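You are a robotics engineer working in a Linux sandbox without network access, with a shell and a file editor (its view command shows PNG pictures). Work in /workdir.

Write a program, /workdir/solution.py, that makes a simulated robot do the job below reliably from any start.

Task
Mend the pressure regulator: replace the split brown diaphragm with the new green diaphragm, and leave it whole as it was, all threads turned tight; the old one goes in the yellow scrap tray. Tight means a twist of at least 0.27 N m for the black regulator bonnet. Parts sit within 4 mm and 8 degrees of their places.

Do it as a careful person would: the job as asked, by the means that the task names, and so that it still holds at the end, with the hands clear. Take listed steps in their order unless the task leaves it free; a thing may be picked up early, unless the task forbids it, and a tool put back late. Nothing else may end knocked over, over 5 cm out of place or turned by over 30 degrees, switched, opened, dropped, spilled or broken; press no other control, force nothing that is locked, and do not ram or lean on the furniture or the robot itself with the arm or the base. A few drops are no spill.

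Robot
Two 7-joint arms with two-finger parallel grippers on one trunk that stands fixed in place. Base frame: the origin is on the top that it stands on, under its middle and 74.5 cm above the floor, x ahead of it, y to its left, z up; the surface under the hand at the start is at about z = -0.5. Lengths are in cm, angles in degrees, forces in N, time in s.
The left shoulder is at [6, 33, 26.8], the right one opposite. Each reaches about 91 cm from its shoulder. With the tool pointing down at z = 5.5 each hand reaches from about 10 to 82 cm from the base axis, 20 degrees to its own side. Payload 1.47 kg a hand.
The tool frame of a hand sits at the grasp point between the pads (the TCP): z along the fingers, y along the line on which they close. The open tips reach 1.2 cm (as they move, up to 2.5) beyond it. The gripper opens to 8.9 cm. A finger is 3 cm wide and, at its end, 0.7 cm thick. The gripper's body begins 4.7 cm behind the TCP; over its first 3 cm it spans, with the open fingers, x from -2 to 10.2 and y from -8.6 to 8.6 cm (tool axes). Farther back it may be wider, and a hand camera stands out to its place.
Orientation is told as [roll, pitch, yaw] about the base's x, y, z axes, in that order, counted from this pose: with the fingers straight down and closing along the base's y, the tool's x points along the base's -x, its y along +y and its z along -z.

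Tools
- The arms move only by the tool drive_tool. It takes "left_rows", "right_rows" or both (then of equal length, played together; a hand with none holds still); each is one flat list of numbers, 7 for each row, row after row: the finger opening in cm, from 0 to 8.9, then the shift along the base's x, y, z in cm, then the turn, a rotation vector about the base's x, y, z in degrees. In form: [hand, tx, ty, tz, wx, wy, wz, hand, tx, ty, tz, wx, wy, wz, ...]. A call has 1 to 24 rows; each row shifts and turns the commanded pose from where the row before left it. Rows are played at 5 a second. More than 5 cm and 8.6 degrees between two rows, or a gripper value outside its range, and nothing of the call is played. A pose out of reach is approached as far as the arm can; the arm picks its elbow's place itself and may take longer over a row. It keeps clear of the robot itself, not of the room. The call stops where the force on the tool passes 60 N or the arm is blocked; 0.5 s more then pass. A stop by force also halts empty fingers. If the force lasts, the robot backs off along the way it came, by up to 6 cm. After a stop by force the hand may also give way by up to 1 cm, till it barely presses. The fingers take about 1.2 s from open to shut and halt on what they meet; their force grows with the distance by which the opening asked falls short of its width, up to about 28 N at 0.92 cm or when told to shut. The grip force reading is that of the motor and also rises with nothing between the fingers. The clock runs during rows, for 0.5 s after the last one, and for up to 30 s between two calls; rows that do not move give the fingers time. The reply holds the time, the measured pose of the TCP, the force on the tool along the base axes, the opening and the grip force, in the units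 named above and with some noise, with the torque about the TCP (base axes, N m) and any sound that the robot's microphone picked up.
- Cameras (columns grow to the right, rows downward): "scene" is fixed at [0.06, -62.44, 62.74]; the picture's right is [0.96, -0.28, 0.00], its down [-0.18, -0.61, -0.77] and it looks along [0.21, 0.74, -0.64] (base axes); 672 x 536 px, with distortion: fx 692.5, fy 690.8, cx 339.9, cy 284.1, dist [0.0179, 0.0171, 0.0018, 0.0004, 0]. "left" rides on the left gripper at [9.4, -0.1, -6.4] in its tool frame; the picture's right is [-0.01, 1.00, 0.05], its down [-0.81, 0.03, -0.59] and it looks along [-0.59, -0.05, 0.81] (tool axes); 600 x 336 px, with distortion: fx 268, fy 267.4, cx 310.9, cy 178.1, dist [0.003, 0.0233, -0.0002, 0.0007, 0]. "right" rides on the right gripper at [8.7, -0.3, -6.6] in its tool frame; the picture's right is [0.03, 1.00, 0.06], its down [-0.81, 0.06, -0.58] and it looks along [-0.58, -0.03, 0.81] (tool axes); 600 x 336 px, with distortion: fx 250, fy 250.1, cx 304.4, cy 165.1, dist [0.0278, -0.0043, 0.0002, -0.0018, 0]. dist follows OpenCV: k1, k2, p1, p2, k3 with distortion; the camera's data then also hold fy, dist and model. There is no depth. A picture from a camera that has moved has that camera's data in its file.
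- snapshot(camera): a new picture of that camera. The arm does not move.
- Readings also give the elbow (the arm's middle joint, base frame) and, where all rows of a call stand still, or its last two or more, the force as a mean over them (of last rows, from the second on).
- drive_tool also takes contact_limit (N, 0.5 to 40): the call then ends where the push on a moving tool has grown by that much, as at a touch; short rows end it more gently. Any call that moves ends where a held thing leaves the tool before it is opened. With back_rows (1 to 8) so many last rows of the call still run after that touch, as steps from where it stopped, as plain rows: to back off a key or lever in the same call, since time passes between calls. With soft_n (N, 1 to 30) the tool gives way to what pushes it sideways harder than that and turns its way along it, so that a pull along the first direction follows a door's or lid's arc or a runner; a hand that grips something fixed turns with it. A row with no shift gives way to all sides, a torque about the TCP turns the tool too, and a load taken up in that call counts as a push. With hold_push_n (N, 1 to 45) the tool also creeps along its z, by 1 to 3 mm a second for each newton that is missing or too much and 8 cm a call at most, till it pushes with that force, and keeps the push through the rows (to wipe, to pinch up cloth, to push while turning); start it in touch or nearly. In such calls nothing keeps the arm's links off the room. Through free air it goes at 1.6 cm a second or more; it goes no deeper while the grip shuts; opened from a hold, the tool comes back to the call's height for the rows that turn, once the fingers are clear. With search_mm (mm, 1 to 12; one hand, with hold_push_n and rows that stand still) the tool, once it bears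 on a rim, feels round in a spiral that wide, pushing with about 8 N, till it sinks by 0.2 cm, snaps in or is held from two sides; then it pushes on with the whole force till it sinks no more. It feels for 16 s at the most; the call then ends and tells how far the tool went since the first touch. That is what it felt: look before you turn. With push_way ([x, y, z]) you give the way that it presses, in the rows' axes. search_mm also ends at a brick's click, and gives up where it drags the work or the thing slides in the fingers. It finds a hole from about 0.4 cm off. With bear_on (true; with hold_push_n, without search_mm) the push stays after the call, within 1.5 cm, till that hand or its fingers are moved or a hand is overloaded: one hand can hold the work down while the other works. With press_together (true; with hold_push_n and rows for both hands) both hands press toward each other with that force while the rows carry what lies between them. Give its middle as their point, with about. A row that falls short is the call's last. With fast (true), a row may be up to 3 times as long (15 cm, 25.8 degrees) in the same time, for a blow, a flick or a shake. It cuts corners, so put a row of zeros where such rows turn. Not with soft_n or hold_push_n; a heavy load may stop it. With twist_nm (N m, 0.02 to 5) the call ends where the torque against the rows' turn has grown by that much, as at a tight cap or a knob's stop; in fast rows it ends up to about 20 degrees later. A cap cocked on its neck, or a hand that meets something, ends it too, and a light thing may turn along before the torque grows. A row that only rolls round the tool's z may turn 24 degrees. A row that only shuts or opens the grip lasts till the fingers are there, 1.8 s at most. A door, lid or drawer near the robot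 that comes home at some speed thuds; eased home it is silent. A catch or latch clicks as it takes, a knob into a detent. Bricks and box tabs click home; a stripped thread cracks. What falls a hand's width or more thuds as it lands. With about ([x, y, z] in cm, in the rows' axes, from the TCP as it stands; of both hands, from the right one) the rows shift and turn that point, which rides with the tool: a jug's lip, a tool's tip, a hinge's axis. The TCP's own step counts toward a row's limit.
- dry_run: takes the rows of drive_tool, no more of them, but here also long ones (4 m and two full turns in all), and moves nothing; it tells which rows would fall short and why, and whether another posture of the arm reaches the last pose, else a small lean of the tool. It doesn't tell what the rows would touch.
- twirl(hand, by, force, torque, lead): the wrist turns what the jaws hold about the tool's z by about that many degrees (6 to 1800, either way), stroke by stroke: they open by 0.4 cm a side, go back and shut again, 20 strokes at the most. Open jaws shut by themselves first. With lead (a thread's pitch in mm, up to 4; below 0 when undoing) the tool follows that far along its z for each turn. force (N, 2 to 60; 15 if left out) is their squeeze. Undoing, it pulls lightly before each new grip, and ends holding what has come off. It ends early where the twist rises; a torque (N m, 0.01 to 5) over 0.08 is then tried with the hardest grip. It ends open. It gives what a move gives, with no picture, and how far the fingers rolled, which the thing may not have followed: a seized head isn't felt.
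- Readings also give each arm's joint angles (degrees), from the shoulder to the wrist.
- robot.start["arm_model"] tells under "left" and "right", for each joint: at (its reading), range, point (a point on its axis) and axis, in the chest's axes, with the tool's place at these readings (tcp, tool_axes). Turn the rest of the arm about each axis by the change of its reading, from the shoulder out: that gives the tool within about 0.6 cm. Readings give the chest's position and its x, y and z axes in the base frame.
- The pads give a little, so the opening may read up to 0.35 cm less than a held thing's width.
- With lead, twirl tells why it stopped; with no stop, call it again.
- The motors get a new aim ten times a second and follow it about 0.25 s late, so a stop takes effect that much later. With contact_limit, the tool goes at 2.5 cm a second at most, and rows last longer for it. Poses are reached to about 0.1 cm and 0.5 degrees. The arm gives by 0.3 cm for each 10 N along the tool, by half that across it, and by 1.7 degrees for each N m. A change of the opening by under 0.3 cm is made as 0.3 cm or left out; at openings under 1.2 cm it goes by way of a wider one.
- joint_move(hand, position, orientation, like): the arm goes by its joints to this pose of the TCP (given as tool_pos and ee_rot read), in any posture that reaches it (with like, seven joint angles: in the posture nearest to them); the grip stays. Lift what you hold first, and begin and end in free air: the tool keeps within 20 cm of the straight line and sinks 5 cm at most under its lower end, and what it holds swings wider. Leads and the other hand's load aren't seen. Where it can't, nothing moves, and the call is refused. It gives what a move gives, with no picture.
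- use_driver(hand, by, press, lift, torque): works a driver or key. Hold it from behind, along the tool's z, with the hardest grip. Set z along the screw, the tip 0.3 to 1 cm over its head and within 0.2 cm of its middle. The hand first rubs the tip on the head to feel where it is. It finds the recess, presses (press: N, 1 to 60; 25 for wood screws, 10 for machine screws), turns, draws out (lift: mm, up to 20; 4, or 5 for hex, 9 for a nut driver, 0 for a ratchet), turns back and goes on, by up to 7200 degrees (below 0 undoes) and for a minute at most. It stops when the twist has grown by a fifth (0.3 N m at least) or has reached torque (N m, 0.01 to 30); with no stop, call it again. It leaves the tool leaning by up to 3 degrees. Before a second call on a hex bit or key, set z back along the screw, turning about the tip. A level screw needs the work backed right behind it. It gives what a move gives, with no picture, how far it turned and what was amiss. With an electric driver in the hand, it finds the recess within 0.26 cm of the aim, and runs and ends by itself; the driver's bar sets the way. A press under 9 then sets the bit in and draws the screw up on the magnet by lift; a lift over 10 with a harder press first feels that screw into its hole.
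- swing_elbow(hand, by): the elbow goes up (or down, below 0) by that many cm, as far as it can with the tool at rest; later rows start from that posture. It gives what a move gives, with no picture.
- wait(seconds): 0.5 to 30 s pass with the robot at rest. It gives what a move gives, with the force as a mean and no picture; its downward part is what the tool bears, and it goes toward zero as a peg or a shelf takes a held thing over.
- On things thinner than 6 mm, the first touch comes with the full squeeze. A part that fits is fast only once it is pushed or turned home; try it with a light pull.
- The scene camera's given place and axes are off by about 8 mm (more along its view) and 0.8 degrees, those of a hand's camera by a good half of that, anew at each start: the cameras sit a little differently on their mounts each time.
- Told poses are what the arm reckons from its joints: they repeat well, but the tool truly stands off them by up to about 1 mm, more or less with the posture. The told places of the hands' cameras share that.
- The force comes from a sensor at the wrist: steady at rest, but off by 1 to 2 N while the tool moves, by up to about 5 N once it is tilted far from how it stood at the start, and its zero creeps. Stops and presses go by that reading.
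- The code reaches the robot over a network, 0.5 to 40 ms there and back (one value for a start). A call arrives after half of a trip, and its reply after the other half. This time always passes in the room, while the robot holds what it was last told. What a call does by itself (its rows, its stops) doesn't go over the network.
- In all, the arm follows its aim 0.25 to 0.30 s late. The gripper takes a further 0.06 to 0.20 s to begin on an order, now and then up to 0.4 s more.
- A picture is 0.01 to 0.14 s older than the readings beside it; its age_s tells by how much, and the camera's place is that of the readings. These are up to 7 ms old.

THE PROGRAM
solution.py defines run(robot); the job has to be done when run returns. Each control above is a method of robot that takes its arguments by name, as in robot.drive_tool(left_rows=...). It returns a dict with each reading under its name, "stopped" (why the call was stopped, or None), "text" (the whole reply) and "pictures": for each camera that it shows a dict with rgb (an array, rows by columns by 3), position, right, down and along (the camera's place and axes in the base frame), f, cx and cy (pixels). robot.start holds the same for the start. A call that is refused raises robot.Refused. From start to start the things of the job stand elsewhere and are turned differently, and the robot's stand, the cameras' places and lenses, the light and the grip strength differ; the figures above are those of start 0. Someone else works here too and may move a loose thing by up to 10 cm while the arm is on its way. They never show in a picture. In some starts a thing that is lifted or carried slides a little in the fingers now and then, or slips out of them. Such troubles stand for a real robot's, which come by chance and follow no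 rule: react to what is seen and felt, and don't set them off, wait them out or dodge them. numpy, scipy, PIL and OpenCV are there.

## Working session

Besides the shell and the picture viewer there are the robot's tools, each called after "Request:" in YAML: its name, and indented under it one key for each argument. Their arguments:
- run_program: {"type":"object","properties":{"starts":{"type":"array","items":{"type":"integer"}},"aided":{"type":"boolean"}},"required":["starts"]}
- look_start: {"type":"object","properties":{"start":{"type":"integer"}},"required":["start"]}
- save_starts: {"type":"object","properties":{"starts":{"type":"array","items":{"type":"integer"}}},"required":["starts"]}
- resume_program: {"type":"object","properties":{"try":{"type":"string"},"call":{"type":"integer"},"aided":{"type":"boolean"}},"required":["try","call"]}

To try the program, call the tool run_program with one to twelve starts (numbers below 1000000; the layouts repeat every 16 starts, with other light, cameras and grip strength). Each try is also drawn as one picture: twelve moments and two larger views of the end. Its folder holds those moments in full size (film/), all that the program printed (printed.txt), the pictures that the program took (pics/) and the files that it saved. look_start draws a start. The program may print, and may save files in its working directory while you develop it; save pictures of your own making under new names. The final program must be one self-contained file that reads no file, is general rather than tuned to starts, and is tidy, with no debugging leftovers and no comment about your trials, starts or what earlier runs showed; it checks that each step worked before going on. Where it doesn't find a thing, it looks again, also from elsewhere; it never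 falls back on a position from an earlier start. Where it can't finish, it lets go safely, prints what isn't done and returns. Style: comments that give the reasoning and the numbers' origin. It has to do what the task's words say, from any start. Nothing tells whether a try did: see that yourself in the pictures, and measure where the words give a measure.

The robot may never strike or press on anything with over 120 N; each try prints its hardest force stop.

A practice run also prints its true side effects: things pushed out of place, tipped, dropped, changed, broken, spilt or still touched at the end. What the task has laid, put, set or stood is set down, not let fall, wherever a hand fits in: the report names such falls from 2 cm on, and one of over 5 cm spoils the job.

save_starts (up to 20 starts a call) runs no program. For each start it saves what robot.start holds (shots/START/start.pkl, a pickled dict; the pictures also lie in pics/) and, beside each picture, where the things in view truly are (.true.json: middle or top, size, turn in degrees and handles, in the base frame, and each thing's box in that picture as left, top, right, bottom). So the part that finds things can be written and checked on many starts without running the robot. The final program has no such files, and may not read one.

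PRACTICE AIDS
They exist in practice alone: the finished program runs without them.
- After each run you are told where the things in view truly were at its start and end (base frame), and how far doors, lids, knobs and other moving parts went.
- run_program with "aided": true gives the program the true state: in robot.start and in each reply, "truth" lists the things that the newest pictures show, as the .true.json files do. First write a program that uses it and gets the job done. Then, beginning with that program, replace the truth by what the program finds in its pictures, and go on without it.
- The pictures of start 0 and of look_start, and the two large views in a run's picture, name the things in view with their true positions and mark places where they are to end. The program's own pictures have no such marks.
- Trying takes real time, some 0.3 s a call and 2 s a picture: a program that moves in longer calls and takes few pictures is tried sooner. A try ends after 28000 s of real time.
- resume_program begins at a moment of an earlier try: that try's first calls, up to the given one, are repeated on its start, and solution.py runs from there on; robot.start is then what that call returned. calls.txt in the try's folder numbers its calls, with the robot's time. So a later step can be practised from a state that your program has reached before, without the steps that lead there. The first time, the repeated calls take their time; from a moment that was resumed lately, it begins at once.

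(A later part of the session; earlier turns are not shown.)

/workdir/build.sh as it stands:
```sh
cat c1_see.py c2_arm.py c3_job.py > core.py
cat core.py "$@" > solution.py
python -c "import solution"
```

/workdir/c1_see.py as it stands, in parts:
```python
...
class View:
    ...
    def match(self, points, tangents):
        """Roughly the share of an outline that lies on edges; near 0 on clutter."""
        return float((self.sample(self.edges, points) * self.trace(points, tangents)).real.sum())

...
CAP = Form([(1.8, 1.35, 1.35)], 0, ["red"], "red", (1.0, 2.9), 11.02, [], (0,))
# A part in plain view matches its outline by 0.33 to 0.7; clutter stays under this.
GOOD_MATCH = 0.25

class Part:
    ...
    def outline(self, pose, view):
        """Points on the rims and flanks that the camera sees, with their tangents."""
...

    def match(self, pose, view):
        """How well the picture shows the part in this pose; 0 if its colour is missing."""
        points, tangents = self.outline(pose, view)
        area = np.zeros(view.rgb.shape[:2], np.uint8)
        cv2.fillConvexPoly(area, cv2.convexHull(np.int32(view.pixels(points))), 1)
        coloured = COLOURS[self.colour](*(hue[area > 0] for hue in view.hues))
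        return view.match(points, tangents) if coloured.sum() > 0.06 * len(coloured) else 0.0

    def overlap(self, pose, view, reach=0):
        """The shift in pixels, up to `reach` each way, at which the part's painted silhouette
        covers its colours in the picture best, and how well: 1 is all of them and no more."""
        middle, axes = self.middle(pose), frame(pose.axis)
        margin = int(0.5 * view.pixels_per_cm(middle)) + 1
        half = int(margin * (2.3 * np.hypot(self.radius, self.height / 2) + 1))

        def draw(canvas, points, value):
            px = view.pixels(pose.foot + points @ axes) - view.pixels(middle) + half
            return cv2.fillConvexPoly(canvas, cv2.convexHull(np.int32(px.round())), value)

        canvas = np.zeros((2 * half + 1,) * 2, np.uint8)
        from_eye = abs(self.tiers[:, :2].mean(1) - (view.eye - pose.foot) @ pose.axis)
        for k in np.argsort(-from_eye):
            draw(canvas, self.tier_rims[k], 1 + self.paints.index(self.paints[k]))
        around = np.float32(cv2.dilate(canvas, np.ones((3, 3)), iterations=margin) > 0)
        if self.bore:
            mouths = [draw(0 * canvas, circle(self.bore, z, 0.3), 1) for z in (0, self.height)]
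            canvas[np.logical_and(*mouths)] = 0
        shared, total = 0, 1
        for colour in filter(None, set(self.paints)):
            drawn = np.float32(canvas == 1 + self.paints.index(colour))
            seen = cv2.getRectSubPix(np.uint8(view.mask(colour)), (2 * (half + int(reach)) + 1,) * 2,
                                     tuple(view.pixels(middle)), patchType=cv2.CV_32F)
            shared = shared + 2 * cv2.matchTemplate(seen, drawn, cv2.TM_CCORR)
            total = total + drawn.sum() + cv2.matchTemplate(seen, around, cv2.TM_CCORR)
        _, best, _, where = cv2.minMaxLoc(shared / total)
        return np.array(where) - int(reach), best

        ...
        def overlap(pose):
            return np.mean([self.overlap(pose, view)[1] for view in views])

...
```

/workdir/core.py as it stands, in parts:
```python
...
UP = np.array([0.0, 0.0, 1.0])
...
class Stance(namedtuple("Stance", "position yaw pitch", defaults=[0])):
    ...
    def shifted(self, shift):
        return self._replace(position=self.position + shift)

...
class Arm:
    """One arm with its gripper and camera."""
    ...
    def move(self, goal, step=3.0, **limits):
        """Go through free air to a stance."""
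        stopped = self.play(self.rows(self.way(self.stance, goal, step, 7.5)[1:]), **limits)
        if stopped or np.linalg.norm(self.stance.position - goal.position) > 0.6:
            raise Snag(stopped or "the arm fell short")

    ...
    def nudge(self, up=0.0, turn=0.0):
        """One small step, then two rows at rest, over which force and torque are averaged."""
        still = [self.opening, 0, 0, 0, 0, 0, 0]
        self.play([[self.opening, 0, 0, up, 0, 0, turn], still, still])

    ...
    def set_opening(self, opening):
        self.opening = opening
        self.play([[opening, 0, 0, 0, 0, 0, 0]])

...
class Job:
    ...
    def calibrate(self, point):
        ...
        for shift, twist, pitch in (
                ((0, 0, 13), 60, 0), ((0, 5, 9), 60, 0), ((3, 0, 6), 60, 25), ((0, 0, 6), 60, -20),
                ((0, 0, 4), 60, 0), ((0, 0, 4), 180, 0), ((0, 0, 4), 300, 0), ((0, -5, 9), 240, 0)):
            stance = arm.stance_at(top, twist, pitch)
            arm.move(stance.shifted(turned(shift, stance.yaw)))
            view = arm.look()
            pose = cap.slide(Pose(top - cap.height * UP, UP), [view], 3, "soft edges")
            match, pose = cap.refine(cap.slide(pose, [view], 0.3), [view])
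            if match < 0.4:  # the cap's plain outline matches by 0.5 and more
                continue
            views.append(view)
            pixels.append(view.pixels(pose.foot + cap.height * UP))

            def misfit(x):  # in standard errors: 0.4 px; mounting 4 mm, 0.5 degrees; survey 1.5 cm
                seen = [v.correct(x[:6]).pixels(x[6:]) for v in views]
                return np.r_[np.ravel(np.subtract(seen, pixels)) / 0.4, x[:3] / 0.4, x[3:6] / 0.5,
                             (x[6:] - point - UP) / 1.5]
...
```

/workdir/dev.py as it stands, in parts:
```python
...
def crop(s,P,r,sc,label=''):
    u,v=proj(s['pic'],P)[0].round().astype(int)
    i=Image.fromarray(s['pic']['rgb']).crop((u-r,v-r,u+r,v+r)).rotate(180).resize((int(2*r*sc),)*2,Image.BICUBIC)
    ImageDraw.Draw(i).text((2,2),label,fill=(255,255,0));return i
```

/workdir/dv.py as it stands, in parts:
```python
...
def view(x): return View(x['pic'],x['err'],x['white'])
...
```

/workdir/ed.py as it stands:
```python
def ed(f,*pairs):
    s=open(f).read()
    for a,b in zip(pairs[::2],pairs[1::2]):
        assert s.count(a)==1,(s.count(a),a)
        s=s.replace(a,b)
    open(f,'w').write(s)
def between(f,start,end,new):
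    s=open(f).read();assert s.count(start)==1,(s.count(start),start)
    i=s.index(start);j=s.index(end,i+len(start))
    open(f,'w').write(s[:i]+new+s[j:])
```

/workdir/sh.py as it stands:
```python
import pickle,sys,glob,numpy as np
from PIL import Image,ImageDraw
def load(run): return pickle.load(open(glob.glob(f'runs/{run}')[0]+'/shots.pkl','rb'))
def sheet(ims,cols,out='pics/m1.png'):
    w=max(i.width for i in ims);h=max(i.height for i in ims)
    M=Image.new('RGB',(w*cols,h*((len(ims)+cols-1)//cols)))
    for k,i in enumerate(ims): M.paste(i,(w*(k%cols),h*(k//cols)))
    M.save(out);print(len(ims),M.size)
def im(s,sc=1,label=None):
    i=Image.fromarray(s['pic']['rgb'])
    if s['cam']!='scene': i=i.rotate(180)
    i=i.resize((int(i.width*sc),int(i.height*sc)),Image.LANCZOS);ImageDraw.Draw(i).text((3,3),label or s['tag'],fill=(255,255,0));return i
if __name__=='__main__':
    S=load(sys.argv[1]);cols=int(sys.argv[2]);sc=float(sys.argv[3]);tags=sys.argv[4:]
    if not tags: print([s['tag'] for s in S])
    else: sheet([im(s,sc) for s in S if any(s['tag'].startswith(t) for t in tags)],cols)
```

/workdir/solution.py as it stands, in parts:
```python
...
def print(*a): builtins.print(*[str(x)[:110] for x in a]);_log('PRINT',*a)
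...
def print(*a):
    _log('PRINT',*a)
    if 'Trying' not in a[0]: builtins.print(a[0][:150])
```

```bash
cd /workdir && python - <<'EOF'
from ed import *
f='c1_see.py'
between(f,'    def match(self, pose, view):','    def overlap','''    def match(self, pose, view):
        """How well the picture shows the part in this pose, by its edges and its colours."""
        edges, colours = view.match(*self.outline(pose, view)), self.overlap(pose, view)[1]
        return np.sqrt(max(edges, 0) * max(colours, 0))

''')
ed(f,'''# A part in plain view matches its outline by 0.33 to 0.7; clutter stays under this.
GOOD_MATCH = 0.25''','''# A part in plain view matches by 0.4 to 0.8; clutter stays under this.
GOOD_MATCH = 0.35''')
ed('c3_job.py','if match < 0.4:  # the cap\'s plain outline matches by 0.5 and more','if match < 0.55:  # so plain a shape matches by 0.65 and more')
EOF
sh build.sh; sed -n 455,462p runs/019_start15/calls.txt; grep -n "fingers missed" runs/019_start15/log.txt | head -3 | cut -c1-40
cat core.py > solution.py; cat >> solution.py <<'EOF'
def run(robot):
    a=Arm(robot,'right');print(a.stance,a.gap)
    def snap():
        r=robot.snapshot(camera='right');print(a.gap,r['right_gripper_force'],[(t['centre'],t['tilt']) for t in r['truth'] if 'brown' in t['name']])
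    snap()
    for o in (4.4,4.1,3.8,3.5,3.1,0):
        a.set_opening(o);a.nudge();snap()
EOF
```

```text
455 500.4 s drive_tool
456 502.8 s drive_tool
457 502.8 s dry_run
458 502.9 s dry_run
459 502.9 s dry_run
460 503.6 s drive_tool
461 504.8 s drive_tool
462 508.8 s drive_tool
122: 500.4 #455 PRINT Trying again: the 
141: 572.2 #517 PRINT Trying again: the 
157: 647.9 #588 PRINT Trying again: the 
```

Request:
resume_program:
  try: "019_start15"
  call: 453
  aided: true

```text
start 15: the program crashed; ended at 497 s after 1 calls; force stops 0; side effects: wr split was dropped, not set down; picture: runs/020_start15/film.png
truly, at the start (base frame, cm): new green diaphragm middle [30.1, 20.5, 0.1], turned -178.0 degrees; black regulator bonnet middle [31.3, 0.2, 8.3], turned -89.0 degrees; red adjusting cap middle [31.3, 0.2, 12.2], turned -89.0 degrees; yellow scrap tray top [30.8, -23.4, -0.4], turned -47.0 degrees; regulator leaflet middle [55.3, -0.6, 12.1], turned -88.0 degrees; yellow scrap tray middle [30.8, -23.4, 0.3], turned -47.0 degrees; red hose plug middle [33.2, 38.4, 0.0], turned -92.0 degrees
truly, at the end (base frame, cm): new green diaphragm middle [30.1, 20.5, 0.1], turned -178.0 degrees; white slip ring middle [24.1, -10.7, -0.2], turned -149.0 degrees; yellow range spring middle [22.1, 3.0, 1.0], turned -72.0 degrees; brass spring seat middle [22.5, -4.1, 1.1], turned -66.0 degrees; thrust bearing middle [22.5, -4.1, 1.1], turned -66.0 degrees; black regulator bonnet middle [37.3, -19.2, 1.6], turned 43.0 degrees; red adjusting cap middle [39.9, -22.1, 0.9], turned 43.0 degrees; split brown diaphragm middle [37.3, 0.4, 0.6], turned -62.0 degrees; yellow scrap tray top [30.8, -23.4, -0.4], turned -47.0 degrees; regulator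 leaflet middle [55.3, -0.6, 12.1], turned -88.0 degrees; yellow scrap tray middle [30.8, -23.4, 0.3], turned -47.0 degrees; red hose plug middle [33.2, 38.4, 0.0], turned -92.0 degrees; red air hose middle [22.9, 42.5, -0.4]
Stance(position=array([37.71,  0.55,  2.  ]), yaw=np.float64(9.2), pitch=np.float64(15.0)) 5.49
Traceback (most recent call last):
  File "solution.py", line 1411, in run
    snap()
    ~~~~^^
  File "solution.py", line 1410, in snap
    r=robot.snapshot(camera='right');print(a.gap,r['right_gripper_force'],[(t['centre'],t['tilt']) for t in r['truth'] if 'brown' in t['name']])
                                                 ~^^^^^^^^^^^^^^^^^^^^^^^
KeyError: 'right_gripper_force'
```

```bash
cd /workdir && python - <<'EOF'
from sh import *
F=sorted(glob.glob('runs/020_start15/pics/*right.png'))
sheet([Image.open(f).crop((200,120,420,300)).rotate(180) for f in F],8)
EOF
```

```text
1 (1760, 180)
```

View /workdir/pics/m1.png

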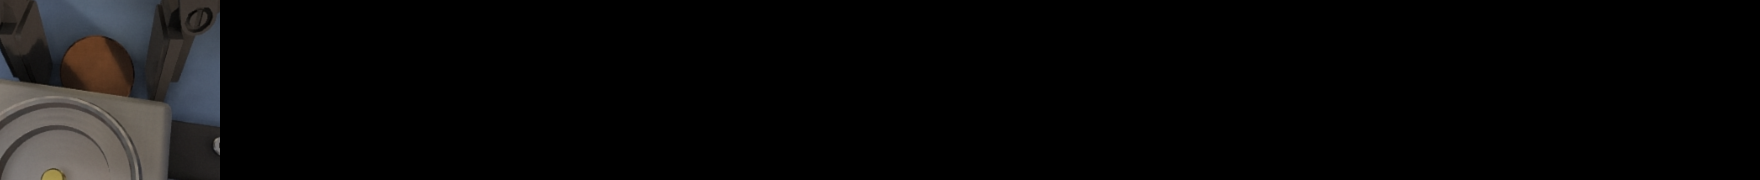

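```bash
cd /workdir && cat core.py > solution.py; cat >> solution.py <<'EOF'
def run(robot):
    a=Arm(robot,'right')
    def snap():
        r=robot.snapshot(camera='right');q=robot.wait(seconds=.5);print(a.opening,q['right_finger_gap'],q['right_gripper_force'],[(t['centre'],t['tilt']) for t in r['truth'] if 'brown' in t['name']])
    for o in (4.4,4.1,3.8,3.5):
        a.set_opening(o);snap()
    a.move(a.stance.shifted(2*UP),0.5);snap()
    for o in (3.2,2.9,0):
        a.set_opening(o);snap()
EOF
```

```text
(no output)
```

Request:
resume_program:
  try: "019_start15"
  call: 453
  aided: true

```text
start 15: the program ran to its end; ended at 520 s after 24 calls; force stops 0; side effects: wr split is still touched; picture: runs/021_start15/film.png
truly, at the start (base frame, cm): new green diaphragm middle [30.1, 20.5, 0.1], turned -178.0 degrees; black regulator bonnet middle [31.3, 0.2, 8.3], turned -89.0 degrees; red adjusting cap middle [31.3, 0.2, 12.2], turned -89.0 degrees; yellow scrap tray top [30.8, -23.4, -0.4], turned -47.0 degrees; regulator leaflet middle [55.3, -0.6, 12.1], turned -88.0 degrees; yellow scrap tray middle [30.8, -23.4, 0.3], turned -47.0 degrees; red hose plug middle [33.2, 38.4, 0.0], turned -92.0 degrees
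truly, at the end (base frame, cm): new green diaphragm middle [30.1, 20.5, 0.1], turned -178.0 degrees; white slip ring middle [24.1, -10.7, -0.2], turned -149.0 degrees; yellow range spring middle [22.1, 3.0, 1.0], turned -72.0 degrees; brass spring seat middle [22.5, -4.1, 1.1], turned -66.0 degrees; thrust bearing middle [22.5, -4.1, 1.1], turned -66.0 degrees; black regulator bonnet middle [37.3, -19.2, 1.6], turned 43.0 degrees; red adjusting cap middle [39.9, -22.1, 0.9], turned 43.0 degrees; split brown diaphragm middle [38.6, 0.9, 1.1], turned -34.0 degrees; yellow scrap tray top [30.8, -23.4, -0.4], turned -47.0 degrees; regulator leaflet middle [55.3, -0.6, 12.1], turned -88.0 degrees; yellow scrap tray middle [30.8, -23.4, 0.3], turned -47.0 degrees; red hose plug middle [33.2, 38.4, 0.0], turned -92.0 degrees; red air hose middle [22.9, 42.5, -0.4]
4.4 4.39 0.0 [([37.3, 0.4, 0.6], 137)]
4.1 4.08 0.0 [([37.3, 0.4, 0.6], 137)]
3.8 3.87 2.3 [([37.5, 0.5, 0.6], 131)]
3.5 3.41 2.9 [([38.1, 0.5, 0.6], 119)]
3.5 3.35 1.3 [([38.0, 0.5, 2.3], 119)]
3.2 3.12 1.9 [([38.1, 0.6, 2.1], 121)]
2.9 2.89 2.5 [([38.1, 0.5, 2.1], 131)]
0 0.47 14.3 [([38.6, 0.9, 1.1], 114)]
```

```bash
cd /workdir && python - <<'EOF'
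from sh import *
F=sorted(glob.glob('runs/021_start15/pics/*right.png'))
sheet([Image.open(f).crop((200,120,420,300)).rotate(180) for f in F],8)
EOF
```

```text
8 (1760, 180)
```

View /workdir/pics/m1.png

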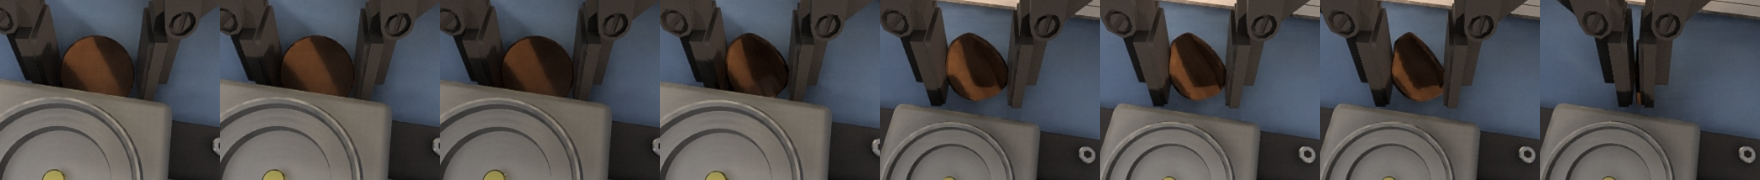

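```bash
cd /workdir && ls && cat build.sh && cat c1_see.py
```

```text
aided1.py
build.sh
c1_see.py
c2_arm.py
c3_job.py
cal.pkl
chaos.py
core.py
cv.py
debug.py
dev.py
dv.py
ed.py
ev.py
fallen.pkl
lay.py
lg.sh
lib0.py
lib1.py
mk.py
mont.py
pics
runs
sh.py
shots
solution.py
start0
t1.py
t10.py
t11.py
t2.py
t3.py
t4.py
t5.py
t6.py
t7.py
t8.py
t9.py
tf.py
v.py
vis0.py
cat c1_see.py c2_arm.py c3_job.py > core.py
cat core.py "$@" > solution.py
python -c "import solution"
"""Replace the diaphragm of a pressure regulator.

The regulator is a stack of round parts on one upright axis: diaphragm, slip
ring, spring, spring seat with its thrust bearing, and the screwed bonnet with
its red cap. One arm takes the stack down onto the mat, lays the old diaphragm
in the tray and builds the stack up again on the new one.

Each step is chosen from where the parts were last seen, so a part that slips or
is moved by someone is simply found again and dealt with from where it lies.

Lengths are in cm, angles in degrees, forces in N and twists in N m.
"""
from collections import namedtuple
from contextlib import suppress
from functools import cached_property
from itertools import product

import cv2
import numpy as np
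from scipy import ndimage
from scipy.optimize import least_squares, minimize
from scipy.spatial import Delaunay, cKDTree
from scipy.spatial.transform import Rotation

UP = np.array([0.0, 0.0, 1.0])


class Snag(Exception):
    """A step did not work out. After another look it may be tried again."""


def unit(v):
    return v / np.linalg.norm(v, axis=-1, keepdims=True)


def wrap(angle):
    return (angle + 180) % 360 - 180


def sin(angle):
    return np.sin(np.radians(angle))


def cos(angle):
    return np.cos(np.radians(angle))


def heading(v):
    return np.degrees(np.arctan2(v[1], v[0]))


def tilt(axis):
    return np.degrees(np.arccos(np.clip(axis[2], -1, 1)))


def direction(towards, tilted=90):
    return np.array([sin(tilted) * cos(towards), sin(tilted) * sin(towards), cos(tilted)])


def apart(a, b):
    """Distance as seen from above."""
    return np.linalg.norm(np.asarray(a)[..., :2] - np.asarray(b)[..., :2], axis=-1)


def at_height(point, z):
    return np.array([point[0], point[1], z], float)


def frame(axis, towards=(0.6, 0.7, 0.3)):
    """Rows x, y, z of a frame with z along the axis and x on the side of `towards`."""
    y = unit(np.cross(axis, towards) + 1e-9)
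    return np.array([np.cross(y, axis), y, axis])


def circle(radius, z, spacing):
    angles = np.linspace(0, 360, int(2 * np.pi * radius / spacing) + 4, endpoint=False)
    return np.c_[radius * cos(angles), radius * sin(angles), np.full(len(angles), z)]


def block(x, y, z, spacing=0.4):
    """Points that fill the box with these three ranges."""
    axes = [np.linspace(a, b, int((b - a) / spacing) + 2) for a, b in (x, y, z)]
    return np.stack(np.meshgrid(*axes), -1).reshape(-1, 3)


# ------------------------------------------------------------------ pictures

# Colours as regions of a = ln(R/G), b = ln(G/B), which shadows leave alone. With
# the white balanced, (a, b) is near (1.05, 0.15) for the cap, (-0.75, 0.35) for
# the green rubber, (0.3, 0.3) for the brown, (0.2, 1.05) for spring and tray and
# (0.1, 0.4) for brass. The limits lie about half way to grey.
COLOURS = {
    "red": lambda a, b: (a > 0.55) & (b < 0.7 * a),
    "green": lambda a, b: (a < -0.25) & (b - a > 0.55) & (b > 0),
    "brown": lambda a, b: (a > 0.13) & (a < 0.7) & (a > 0.55 * b) & (b > 0.05),
    "yellow": lambda a, b: (b > 0.55) & (abs(a - 0.18 * b) < 0.2),
    "brass": lambda a, b: (b > 0.17) & (b < 1.2) & (abs(a - 0.2 * b) < 0.15),
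    "grey": lambda a, b: (abs(a - 0.03) < 0.14) & (abs(b - 0.06) < 0.2),
    "black": lambda a, b: (abs(a) < 0.2) & (abs(b) < 0.2),
}


class View:
    """One picture, freed of distortion, and the camera that took it."""

    def __init__(self, picture, error=np.zeros(6), white=np.ones(3)):
        self.focal = np.array([picture["f"], picture.get("fy", picture["f"])], float)
        self.centre = np.array([picture["cx"], picture["cy"]], float)
        self.size = np.array(picture["rgb"].shape[1::-1])
        lens = np.vstack([np.c_[np.diag(self.focal), self.centre], UP])
        maps = cv2.initUndistortRectifyMap(
            lens, np.array(picture.get("dist", np.zeros(5)), float), None, lens,
            tuple(self.size), cv2.CV_32FC1)
        self.rgb = cv2.remap(np.float32(picture["rgb"] / white), *maps, cv2.INTER_LINEAR,
                             borderMode=cv2.BORDER_REPLICATE)
        self.told_eye = np.array(picture["position"], float)
        self.told_axes = np.array([picture[k] for k in ("right", "down", "along")], float)
        self.correct(error)
        self.masks = {}

    def correct(self, error):
        """Allow for the camera's mounting error: a shift and a turn in its own axes."""
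        self.eye = self.told_eye + error[:3] @ self.told_axes
        self.axes = Rotation.from_rotvec(error[3:], degrees=True).as_matrix() @ self.told_axes
        return self

    def pixels(self, points):
        q = (points - self.eye) @ self.axes.T
        return q[..., :2] / np.maximum(q[..., 2:], 0.1) * self.focal + self.centre

    def shows(self, points, margin=0):
        px = self.pixels(points)
        return ((px >= margin) & (px <= self.size - 1 - margin)).all(-1)

    def rays(self, px):
        return unit((px - self.centre) / self.focal @ self.axes[:2] + self.axes[2])

    def on_level(self, px, z):
        ray = self.rays(px)
        return self.eye + ray * (z - self.eye[2]) / ray[..., 2:]

    def pixels_per_cm(self, point):
        return self.focal[0] / max((point - self.eye) @ self.axes[2], 1)

    def sample(self, image, points):
        """The image's values where the points fall; 0 outside of it."""
        return ndimage.map_coordinates(
            image, np.moveaxis(self.pixels(points)[..., ::-1], -1, 0), order=1)

    @cached_property
    def hues(self):
        """The two log ratios that COLOURS is made of; the 3 calms the grain of black."""
        r, g, b = cv2.split(np.log(cv2.GaussianBlur(self.rgb, (0, 0), 0.8) + 3))
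        return r - g, g - b

    @cached_property
    def pale(self):
        """Clearly lighter than the surroundings, which tells white and steel from black."""
        grey = np.uint8(self.rgb.mean(2).clip(0, 255))
        return grey > 1.15 * cv2.medianBlur(grey, 41) + 4

    @cached_property
    def dark(self):
        return self.rgb[..., 1] < 0.6 * self.rgb.mean()

    def mask(self, colour):
        if colour not in self.masks:
            shade = self.pale if colour == "grey" else self.dark if colour == "black" else True
            self.masks[colour] = COLOURS[colour](*self.hues) & shade
        return self.masks[colour]

    def blobs(self, colour):
        """(middle, length, breadth), in pixels, of each patch of this colour."""
        mask = cv2.morphologyEx(np.uint8(self.mask(colour)), cv2.MORPH_CLOSE, np.ones((3, 3)))
        rims, family = cv2.findContours(mask, cv2.RETR_CCOMP, cv2.CHAIN_APPROX_SIMPLE)
        boxes = [cv2.minAreaRect(rim) for i, rim in enumerate(rims) if family[0, i, 3] < 0]
        return [(np.array(middle), max(sides) + 1, min(sides) + 1)
                for middle, sides, _ in boxes if min(sides) >= 2]

    @cached_property
    def edges(self):
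        """Edges as complex numbers: the angle is twice the gradient's, so that light on
        dark and dark on light count alike, and the size is near 1 on any edge that
        stands out of the grain, whatever the light."""
        image = cv2.GaussianBlur(self.rgb, (0, 0), 0.7)
        grey = image.mean(2, keepdims=True)
        image = grey + 2 * (image - grey)  # a change of colour says more than one of shade
        slope = cv2.Sobel(image, cv2.CV_32F, 1, 0) + 1j * cv2.Sobel(image, cv2.CV_32F, 0, 1)
        power = np.float32((abs(slope) ** 2).sum(2))
        strongest = cv2.dilate(power, np.ones((5, 5)))
        return np.complex64((slope ** 2).sum(2) / (strongest + 6 * np.median(power) + 1))

    @cached_property
    def soft_edges(self):
        """Blurred edges, which draw in an outline from a few pixels off."""
        return 2 * ndimage.gaussian_filter(self.edges, 1.8)

    def trace(self, points, tangents):
        """For each point of an outline, the weight that makes an edge along it count +1."""
        along = (self.pixels(points + 0.01 * tangents) - self.pixels(points)) @ [1, 1j]
        weights = -np.conj(along ** 2) / (abs(along) + 1e-12)
        return weights / abs(weights).sum()

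    def match(self, points, tangents):
        """Roughly the share of an outline that lies on edges; near 0 on clutter."""
        return float((self.sample(self.edges, points) * self.trace(points, tangents)).real.sum())

    def slide(self, points, tangents, reach, soft=False):
        """The shift in pixels, up to `reach` each way, that suits an outline best, and its match."""
        reach = int(reach) + 1
        edges = np.pad(self.soft_edges if soft else self.edges, 2 * reach)
        shown = self.shows(points, -reach)
        total = np.zeros((2 * reach + 1,) * 2, np.complex64)
        for (u, v), weight in zip(np.int32(self.pixels(points[shown]).round()),
                                  np.complex64(self.trace(points, tangents)[shown])):
            total += weight * edges[v + reach:v + 3 * reach + 1, u + reach:u + 3 * reach + 1]
        row, column = np.unravel_index(total.real.argmax(), total.shape)
        return np.array([column, row]) - reach, float(total.real.max())


def crossing(views, pixels, near):
    """The point nearest to one ray from each view; `near` settles what they leave open."""
    left, right = 1e-3 * np.eye(3), 1e-3 * near
    for view, px in zip(views, pixels):
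        across = np.eye(3) - np.outer(view.rays(px), view.rays(px))
        left, right = left + across, right + across @ view.eye
    return np.linalg.solve(left, right)


# --------------------------------------------------------------------- parts

# A part's pose is the middle of its underside and the direction of its axis.
Pose = namedtuple("Pose", "foot axis")

# The parts' forms, measured in close pictures of a regulator that stands
# REGULATOR_HEIGHT high; all of them scale with its height.
#   tiers   (top, lower radius, upper radius) from the foot up
#   bore    radius of the hole through it
#   paints  each tier's colour, where it has a telling one
#   colour  what it is spotted by; patch: that colour's height on it, and its size
#   seat    height of its foot above the table when it is in its place
#   grips   (width, lowest, highest): the stretches of it that the pads may hold,
#           the first for taking it from above, the last for when it has fallen over
#   rests   the tilts at which it lies still on a flat top
Form = namedtuple("Form", "tiers bore paints colour patch seat grips rests")
REGULATOR_HEIGHT = 12.9
DIAPHRAGM = Form([(0.25, 1.83, 1.83), (0.35, 1.02, 1.02), (1.45, 0.55, 0.55)], 0,
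                 ["green", "brass", "brass"], "green", (0.25, 3.6), 5.3, [(1.1, 0.6, 1.5), (3.68, 0, 0.25)], (0, 135, 180))
FORMS = {
    "old diaphragm": DIAPHRAGM._replace(paints=["brown", "brass", "brass"], colour="brown"),
    "new diaphragm": DIAPHRAGM,
    "slip ring": Form([(1.05, 1.82, 1.82)], 1.44,
                      ["grey"], "grey", (0.7, 3.6), 5.5, [(3.68, 0.4, 1.0)], (0, 90)),
    "spring": Form([(3.2, 0.92, 0.92)], 0.61,
                   ["yellow"], "yellow", (1.6, 3.0), 5.65, [(1.92, 1.65, 3.3), (1.92, 1.4, 2.6)], (0, 90)),
    "spring seat": Form([(0.65, 0.55, 0.55), (1.35, 1.12, 1.12), (1.62, 0.92, 0.92),
                         (1.88, 0.92, 0.92), (2.15, 0.92, 0.92), (3.4, 0.35, 0.35)], 0,
                        ["brass", "brass", None, None, None, "brass"], "brass", (1.6, 2.3), 8.4, [(2.24, 0.7, 1.4)], (0, 49, 103)),
    "bonnet": Form([(2.0, 2.45, 2.45), (2.9, 2.45, 1.74), (6.3, 1.74, 1.74), (8.12, 1.35, 1.35)], 0,
                   ["black", "black", "black", "red"], "red", (7.3, 2.9), 4.7, [(3.5, 3.9, 6.3)], (0, 99)),
}
# The cap on its own. Its edge is chamfered, so the outline ends just under its top.
CAP = Form([(1.8, 1.35, 1.35)], 0, ["red"], "red", (1.0, 2.9), 11.02, [], (0,))
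# A part in plain view matches by 0.4 to 0.8; clutter stays under this.
GOOD_MATCH = 0.35


class Part:
    """A solid of revolution, and where it was last seen."""

    def __init__(self, name, form, scale):
        self.name, self.paints, self.colour, self.rests = name, form.paints, form.colour, form.rests
        tiers = scale * np.array(form.tiers)
        self.tiers = np.c_[np.r_[0, tiers[:-1, 0]], tiers]
        self.height, self.radius = tiers[-1, 0], tiers[:, 1].max()
        self.bore, self.seat = scale * form.bore, scale * form.seat
        self.patch_height, self.patch_size = scale * np.array(form.patch)
        self.grips = scale * np.array(form.grips)
        self.profile = self.tiers[:, :2].ravel(), self.tiers[:, 2:].ravel()
        rims = set(zip(*self.profile))
        if self.bore:
            rims |= {(0, self.bore), (self.height, self.bore)}
        self.rims = np.vstack([circle(r, z, 0.2) for z, r in sorted(rims)])
        self.tier_rims = [np.vstack([circle(lower, bottom, 0.3), circle(upper, top, 0.3)])
                          for bottom, top, lower, upper in self.tiers]
        self.pose = None

    def middle(self, pose=None):
        foot, axis = pose or self.pose
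        return foot + axis * self.height / 2

    def around(self, middle, axis):
        """The pose with this middle. Either end of a plain tube serves as its foot."""
        if self.bore and axis[2] < 0:
            axis = -axis
        return Pose(middle - axis * self.height / 2, axis)

    def surface(self, pose):
        heights = np.linspace(0, self.height, int(self.height / 0.4) + 2)
        rings = [circle(np.interp(z, *self.profile), z, 0.4) for z in heights]
        return pose.foot + np.vstack(rings + [self.rims]) @ frame(pose.axis)

    def outline(self, pose, view):
        """Points on the rims and flanks that the camera sees, with their tangents."""
        axes = frame(pose.axis, view.eye - pose.foot)
        eye = axes @ (view.eye - pose.foot)
        points, tangents = [self.rims], [unit(np.cross(UP, self.rims))]
        for bottom, top, lower, upper in self.tiers:
            slope = (upper - lower) / (top - bottom)
            x = (lower + slope * (eye[2] - bottom)) / max(eye[0], 1e-6)  # where sight grazes it
            if abs(x) < 1:
                z = np.arange(bottom + 0.1, top, 0.2)
                r = lower + slope * (z - bottom)
                for y in np.sqrt(1 - x * x) * np.array([1, -1]):
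                    points.append(np.c_[r * x, r * y, z])
                    tangents.append(np.tile([slope * x, slope * y, 1], (len(z), 1)))
        points, tangents = np.vstack(points), np.vstack(tangents)
        steps = np.geomspace(0.08, self.height + 2 * self.radius, 28)[:, None]
        sight = points[:, None] + unit(eye - points)[:, None] * steps
        r = np.hypot(sight[..., 0], sight[..., 1])
        hidden = ((r > self.bore) & (r < np.interp(sight[..., 2], *self.profile, 0, 0) - 0.01)).any(1)
        return pose.foot + points[~hidden] @ axes, tangents[~hidden] @ axes

    def match(self, pose, view):
        """How well the picture shows the part in this pose, by its edges and its colours."""
        edges, colours = view.match(*self.outline(pose, view)), self.overlap(pose, view)[1]
        return np.sqrt(max(edges, 0) * max(colours, 0))

    def overlap(self, pose, view, reach=0):
        """The shift in pixels, up to `reach` each way, at which the part's painted silhouette
        covers its colours in the picture best, and how well: 1 is all of them and no more."""
        middle, axes = self.middle(pose), frame(pose.axis)
        margin = int(0.5 * view.pixels_per_cm(middle)) + 1
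        half = int(margin * (2.3 * np.hypot(self.radius, self.height / 2) + 1))

        def draw(canvas, points, value):
            px = view.pixels(pose.foot + points @ axes) - view.pixels(middle) + half
            return cv2.fillConvexPoly(canvas, cv2.convexHull(np.int32(px.round())), value)

        canvas = np.zeros((2 * half + 1,) * 2, np.uint8)
        from_eye = abs(self.tiers[:, :2].mean(1) - (view.eye - pose.foot) @ pose.axis)
        for k in np.argsort(-from_eye):
            draw(canvas, self.tier_rims[k], 1 + self.paints.index(self.paints[k]))
        around = np.float32(cv2.dilate(canvas, np.ones((3, 3)), iterations=margin) > 0)
        if self.bore:
            mouths = [draw(0 * canvas, circle(self.bore, z, 0.3), 1) for z in (0, self.height)]
            canvas[np.logical_and(*mouths)] = 0
        shared, total = 0, 1
        for colour in filter(None, set(self.paints)):
            drawn = np.float32(canvas == 1 + self.paints.index(colour))
            seen = cv2.getRectSubPix(np.uint8(view.mask(colour)), (2 * (half + int(reach)) + 1,) * 2,
                                     tuple(view.pixels(middle)), patchType=cv2.CV_32F)
            shared = shared + 2 * cv2.matchTemplate(seen, drawn, cv2.TM_CCORR)
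            total = total + drawn.sum() + cv2.matchTemplate(seen, around, cv2.TM_CCORR)
        _, best, _, where = cv2.minMaxLoc(shared / total)
        return np.array(where) - int(reach), best

    def slide(self, pose, views, reach, by="edges"):
        """Shift a pose by up to `reach` to where it fits best in each view, going by
        "edges", "soft edges" or "colours"."""
        middle, pixels = self.middle(pose), []
        for view in views:
            span = reach * view.pixels_per_cm(middle)
            shift, _ = (self.overlap(pose, view, span) if by == "colours" else
                        view.slide(*self.outline(pose, view), span, by == "soft edges"))
            pixels.append(view.pixels(middle) + shift)
        if len(views) == 1:
            return self.around(views[0].on_level(pixels[0], middle[2]), pose.axis)
        return self.around(crossing(views, pixels, middle), pose.axis)

    def refine(self, pose, views, shifts=np.eye(3), tilting=False):
        """Fit a nearly right pose to a fraction of a pixel, moving it along `shifts` only.
        Returns the match in the poorest view, and the pose."""
        for soft in (True, False, False) if tilting else (False, False):
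            middle = self.middle(pose)
            turns = frame(pose.axis)[:2 * tilting] / max(self.radius, self.height / 2)
            outlines = [self.outline(pose, view) for view in views]
            weights = [view.trace(*outline) for view, outline in zip(views, outlines)]

            def motion(x):
                return x[:len(shifts)] @ shifts, cv2.Rodrigues(x[len(shifts):] @ turns)[0]

            def misfit(x):
                shift, turn = motion(x)
                return -sum(
                    (weight @ view.sample(view.soft_edges if soft else view.edges,
                                          (points - middle) @ turn.T + middle + shift)).real
                    for view, (points, _), weight in zip(views, outlines, weights))

            count = len(shifts) + len(turns)
            simplex = np.eye(count + 1, count, -1) * (0.2 if soft else 0.08)
            best = minimize(misfit, simplex[0], method="Nelder-Mead",
                            options={"initial_simplex": simplex, "xatol": 0.005, "fatol": 0.002})
            shift, turn = motion(best.x)
            pose = self.around(middle + shift, turn @ pose.axis)
        return min(self.match(pose, view) for view in views), pose

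    def fit_any_way_up(self, patch, views):
        """The best match and pose for a part whose coloured patch is near this point. Its
        colours tell the rough pose, even on shiny metal; its edges tell the exact one."""
        def overlap(pose):
            return np.mean([self.overlap(pose, view)[1] for view in views])

        axes = [direction(towards, tilted) for tilted in range(0, 91 if self.bore else 181, 18)
                for towards in np.linspace(0, 360, int(20 * sin(tilted)) + 1, endpoint=False)]
        poses = [self.slide(Pose(patch - axis * self.patch_height, axis), views, 1.6, "colours")
                 for axis in axes]
        guesses = poses[:1]  # upright, and the best few that differ by 30 degrees or more
        for pose in sorted(poses, key=overlap, reverse=True):
            if len(guesses) < 7 and all(pose.axis @ guess.axis < cos(30) for guess in guesses[1:]):
                guesses.append(pose)
        fits = [self.refine(self.slide(pose, views, 0.3), views, tilting=True) for pose in guesses]
        return max(fits, key=lambda fit: fit[0] + overlap(fit[1]))

    def leads(self, views, heights, slack):
        """Places where patches of this part's colour and size line up between the views,
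        to within `slack`, best agreed first."""
        sightings = []
        for i, view in enumerate(views):
            for (px, length, breadth), z in product(view.blobs(self.colour), heights):
                point = view.on_level(px, z)
                size = self.patch_size * view.pixels_per_cm(point)
                if 0.5 * size < length < 1.9 * size and breadth > 0.12 * size:
                    sightings.append((i, point, view.rays(px)))
        if not sightings:
            return []
        source, points, rays = map(np.array, zip(*sightings))
        votes = -1e-3 * points[:, 2]  # of equals the lowest: things lie on the table
        for i in set(source):
            misses = np.cross((points - views[i].eye)[:, None], np.unique(rays[source == i], axis=0))
            votes += np.exp(-(misses ** 2).sum(-1).min(1) / slack ** 2)
        leads = []
        for k in np.argsort(-votes):
            if all(np.linalg.norm(np.cross(lead - points[k], rays[k])) > 1.5 for _, lead in leads):
                leads.append((votes[k], points[k]))
        return leads
```

```bash
cd /workdir && cat c2_arm.py
```

```text
# ----------------------------------------------------------------------- arms

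BASES = {"left": np.array([6.0, 33.0, 0.0]), "right": np.array([6.0, -33.0, 0.0])}
WIDE_OPEN = 8.9
EYE = (-9, 0, 6.5)  # about where the camera sits, in the axes of a Stance
# The wrist's twist is counted from where the camera is on the side of the arm's own base.
# The last joint ends 5 degrees short of that either way; this range keeps well off it.
TWISTS = range(30, 331, 15)
# With the fingertips on the table, the camera meets it beyond the first of these
# pitches, and the wrist beyond the second.
LOWEST_PITCH, HIGHEST_PITCH = -35, 66


def fingertip(opening):
    """How far the tips reach beyond the TCP: they swing on 5.5 cm links, from 1.2 wide
    open to 2.5 at an opening of 1.8."""
    return np.sqrt(5.5 ** 2 - (opening / 2 - 0.9) ** 2) - 3.0


class Stance(namedtuple("Stance", "position yaw pitch", defaults=[0])):
    """A pose of the hand. In its own axes the fingers point along -z and close along y,
    and the camera stands out towards -x."""

    @property
    def rotation(self):
        return Rotation.from_euler("yz", [self.pitch, self.yaw], degrees=True)

    def shifted(self, shift):
        return self._replace(position=self.position + shift)

    def at_height(self, z):
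        return self._replace(position=at_height(self.position, z))

    def spheres(self, opening):
        """Centres and radii of balls that fill the fingers, gripper, camera and wrist."""
        tip, pad = -fingertip(opening), opening / 2
        half = [(x, pad + 0.35, tip + z, 0.45) for x in (-1.1, 0, 1.1) for z in (0.45, 1.2)]
        half += [(x, pad + 0.7, tip + z, 0.8) for x in (-0.8, 0.8) for z in (2.3, 3.5)]
        half += [(0, pad + 1.8, tip + 5.2, 1.9), (0, pad + 2.8, tip + 7.2, 2.2),
                 (0, 2.8, 7.2, 2.8), (0, 1.5, 11, 4.6)]
        balls = np.vstack([half, np.array(half) * [1, -1, 1, 1], (0, 0, 7.2, 2.8), (0, 0, 17, 6),
                           (0, 0, 25, 8), (-9.8, 0, 7.2, 2.7), (-6, 0, 9, 1.8)])
        return self.position + self.rotation.apply(balls[:, :3]), balls[:, 3]


class Arm:
    """One arm with its gripper and camera."""

    def __init__(self, robot, side):
        self.robot, self.side, self.base = robot, side, BASES[side]
        self.sign = 1 if side == "right" else -1  # the two are mirror images
        self.opening = WIDE_OPEN
        self.camera_error = np.zeros(6)
        self.white = None
        self.read(robot.start)

    def read(self, reply):
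        position, self.angles, self.force, self.torque, self.gap, self.joints = (
            np.array(reply[f"{self.side}_{name}"], float) for name in
            ("tool_pos", "ee_rot", "wrist_force", "wrist_torque", "finger_gap", "joint angles"))
        self.stance = Stance(position, self.angles[2], self.angles[1])

    def look(self):
        picture = self.robot.snapshot(camera=self.side)["pictures"][self.side]
        if self.white is None:  # the fingers are a neutral black, and always in view
            view = View(picture)
            on_fingers = block((-1, 0.5), (-1, 1), (-0.5, 1.5))
            on_fingers[:, 1] = np.copysign(self.gap / 2 + 0.3, on_fingers[:, 1])
            on_fingers = self.stance.position + self.stance.rotation.apply(on_fingers)
            u, v = np.int32(view.pixels(on_fingers).clip(0, view.size - 1)).T
            black = np.median(cv2.blur(view.rgb, (5, 5))[v, u], axis=0) + 3
            self.white = black / black.mean()
        return View(picture, self.camera_error, self.white)

    def bearing(self, point):
        return heading(point - self.base)

    def twist(self, stance):
        return self.sign * (self.bearing(stance.position) - stance.yaw) % 360

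    def stance_at(self, point, twist, pitch=0):
        point = np.array(point, float)
        return Stance(point, self.bearing(point) - self.sign * twist, pitch)

    def way(self, start, goal, step, turn_step=8.4):
        """Stances from start to goal, turning the way round that the wrist allows."""
        shift, tip = goal.position - start.position, goal.pitch - start.pitch
        turn = (wrap(self.bearing(goal.position) - self.bearing(start.position))
                - self.sign * (self.twist(goal) - self.twist(start)))
        count = int(max(np.linalg.norm(shift) / step, np.hypot(turn, tip) / turn_step)) + 1
        return [Stance(start.position + k * shift, start.yaw + k * turn, start.pitch + k * tip)
                for k in np.linspace(0, 1, count + 1)]

    def rows(self, stances):
        """Rows through these stances. The first starts from the measured pose, so that it
        makes up for what the arm is off by."""
        position = self.stance.position
        rotation = Rotation.from_euler("xyz", self.angles, degrees=True)
        rows = []
        for stance in stances:
            turn = (stance.rotation * rotation.inv()).as_rotvec(degrees=True)
            rows.append([self.opening, *(stance.position - position), *turn])
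            position, rotation = stance.position, stance.rotation
        return rows

    def play(self, rows, **limits):
        """Play rows; returns why they stopped early, or None."""
        for first in range(0, len(rows), 24):
            flat = np.ravel(rows[first:first + 24]).astype(float).tolist()
            reply = self.robot.drive_tool(**{f"{self.side}_rows": flat}, **limits)
            self.read(reply)
            if reply["stopped"]:
                return reply["stopped"]
        return None

    def reaches(self, route):
        stances = [stance for start, goal in zip([self.stance] + route, route)
                   for stance in self.way(start, goal, 30, 75)[1:]]
        try:
            reply = self.robot.dry_run(**{f"{self.side}_rows": np.ravel(self.rows(stances)).tolist()})
        except self.robot.Refused:
            return False
        return "fall short" not in reply["text"]

    def move(self, goal, step=3.0, **limits):
        """Go through free air to a stance."""
        stopped = self.play(self.rows(self.way(self.stance, goal, step, 7.5)[1:]), **limits)
        if stopped or np.linalg.norm(self.stance.position - goal.position) > 0.6:
            raise Snag(stopped or "the arm fell short")

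    def settle(self, goal):
        """Go to a stance close by, to within 0.25 mm; one move alone leaves up to 1 mm."""
        for _ in range(4):
            self.move(goal, 0.5)
            if apart(self.stance.position, goal.position) < 0.025:
                break

    def touch(self, goal):
        """Creep towards a stance and tell whether something was met. A stop takes 0.3 s,
        which at this pace is 2 mm, or 6 N more."""
        rows = self.rows(self.way(self.stance, goal, 0.14)[1:])
        return bool(self.play(rows, contact_limit=2.5))

    def nudge(self, up=0.0, turn=0.0):
        """One small step, then two rows at rest, over which force and torque are averaged."""
        still = [self.opening, 0, 0, 0, 0, 0, 0]
        self.play([[self.opening, 0, 0, up, 0, 0, turn], still, still])

    def roll(self, angle, step=24, **limits):
        """Turn the upright hand about its own axis, anticlockwise as seen from above."""
        count = int(np.ceil(abs(angle) / step))
        return self.play([[self.opening, 0, 0, 0, 0, 0, angle / count]] * count, **limits)

    def set_opening(self, opening):
        self.opening = opening
        self.play([[opening, 0, 0, 0, 0, 0, 0]])

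    def raise_elbow(self):
        """Over many moves the elbow sags sideways, which shows in the third joint."""
        if abs(self.joints[2]) > 30:
            with suppress(self.robot.Refused):
                self.read(self.robot.swing_elbow(hand=self.side, by=30))

    def swing_to(self, goal):
        """Go high through free air into the plain posture: elbow up, and all links in one
        upright plane. It leaves every joint the most room."""
        upper, fore = 29.77, 35.12  # shoulder to elbow to wrist, from the arm model
        wrist = goal.position + goal.rotation.apply(24.7 * UP)
        out, up = apart(wrist, self.base) - 7.6, wrist[2] - 26.8
        span = np.clip(np.hypot(out, up), fore - upper + 1, fore + upper - 1)
        elbow, lift = np.degrees(np.arccos([(upper ** 2 + fore ** 2 - span ** 2) / (2 * upper * fore),
                                            (upper ** 2 + span ** 2 - fore ** 2) / (2 * upper * span)]))
        shoulder = heading((up, out)) - lift - 10.2  # 10.2 and 22.9: the links are cranked
        like = [self.sign * self.bearing(goal.position), shoulder, 0, 202.9 - elbow, 0,
                elbow - 22.9 - shoulder, self.twist(goal) - 180]
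        try:
            self.read(self.robot.joint_move(
                hand=self.side, position=goal.position.tolist(),
                orientation=[0.0, float(goal.pitch), float(wrap(goal.yaw))],
                like=[float(angle) for angle in like]))
        except self.robot.Refused:
            self.move(goal)
```

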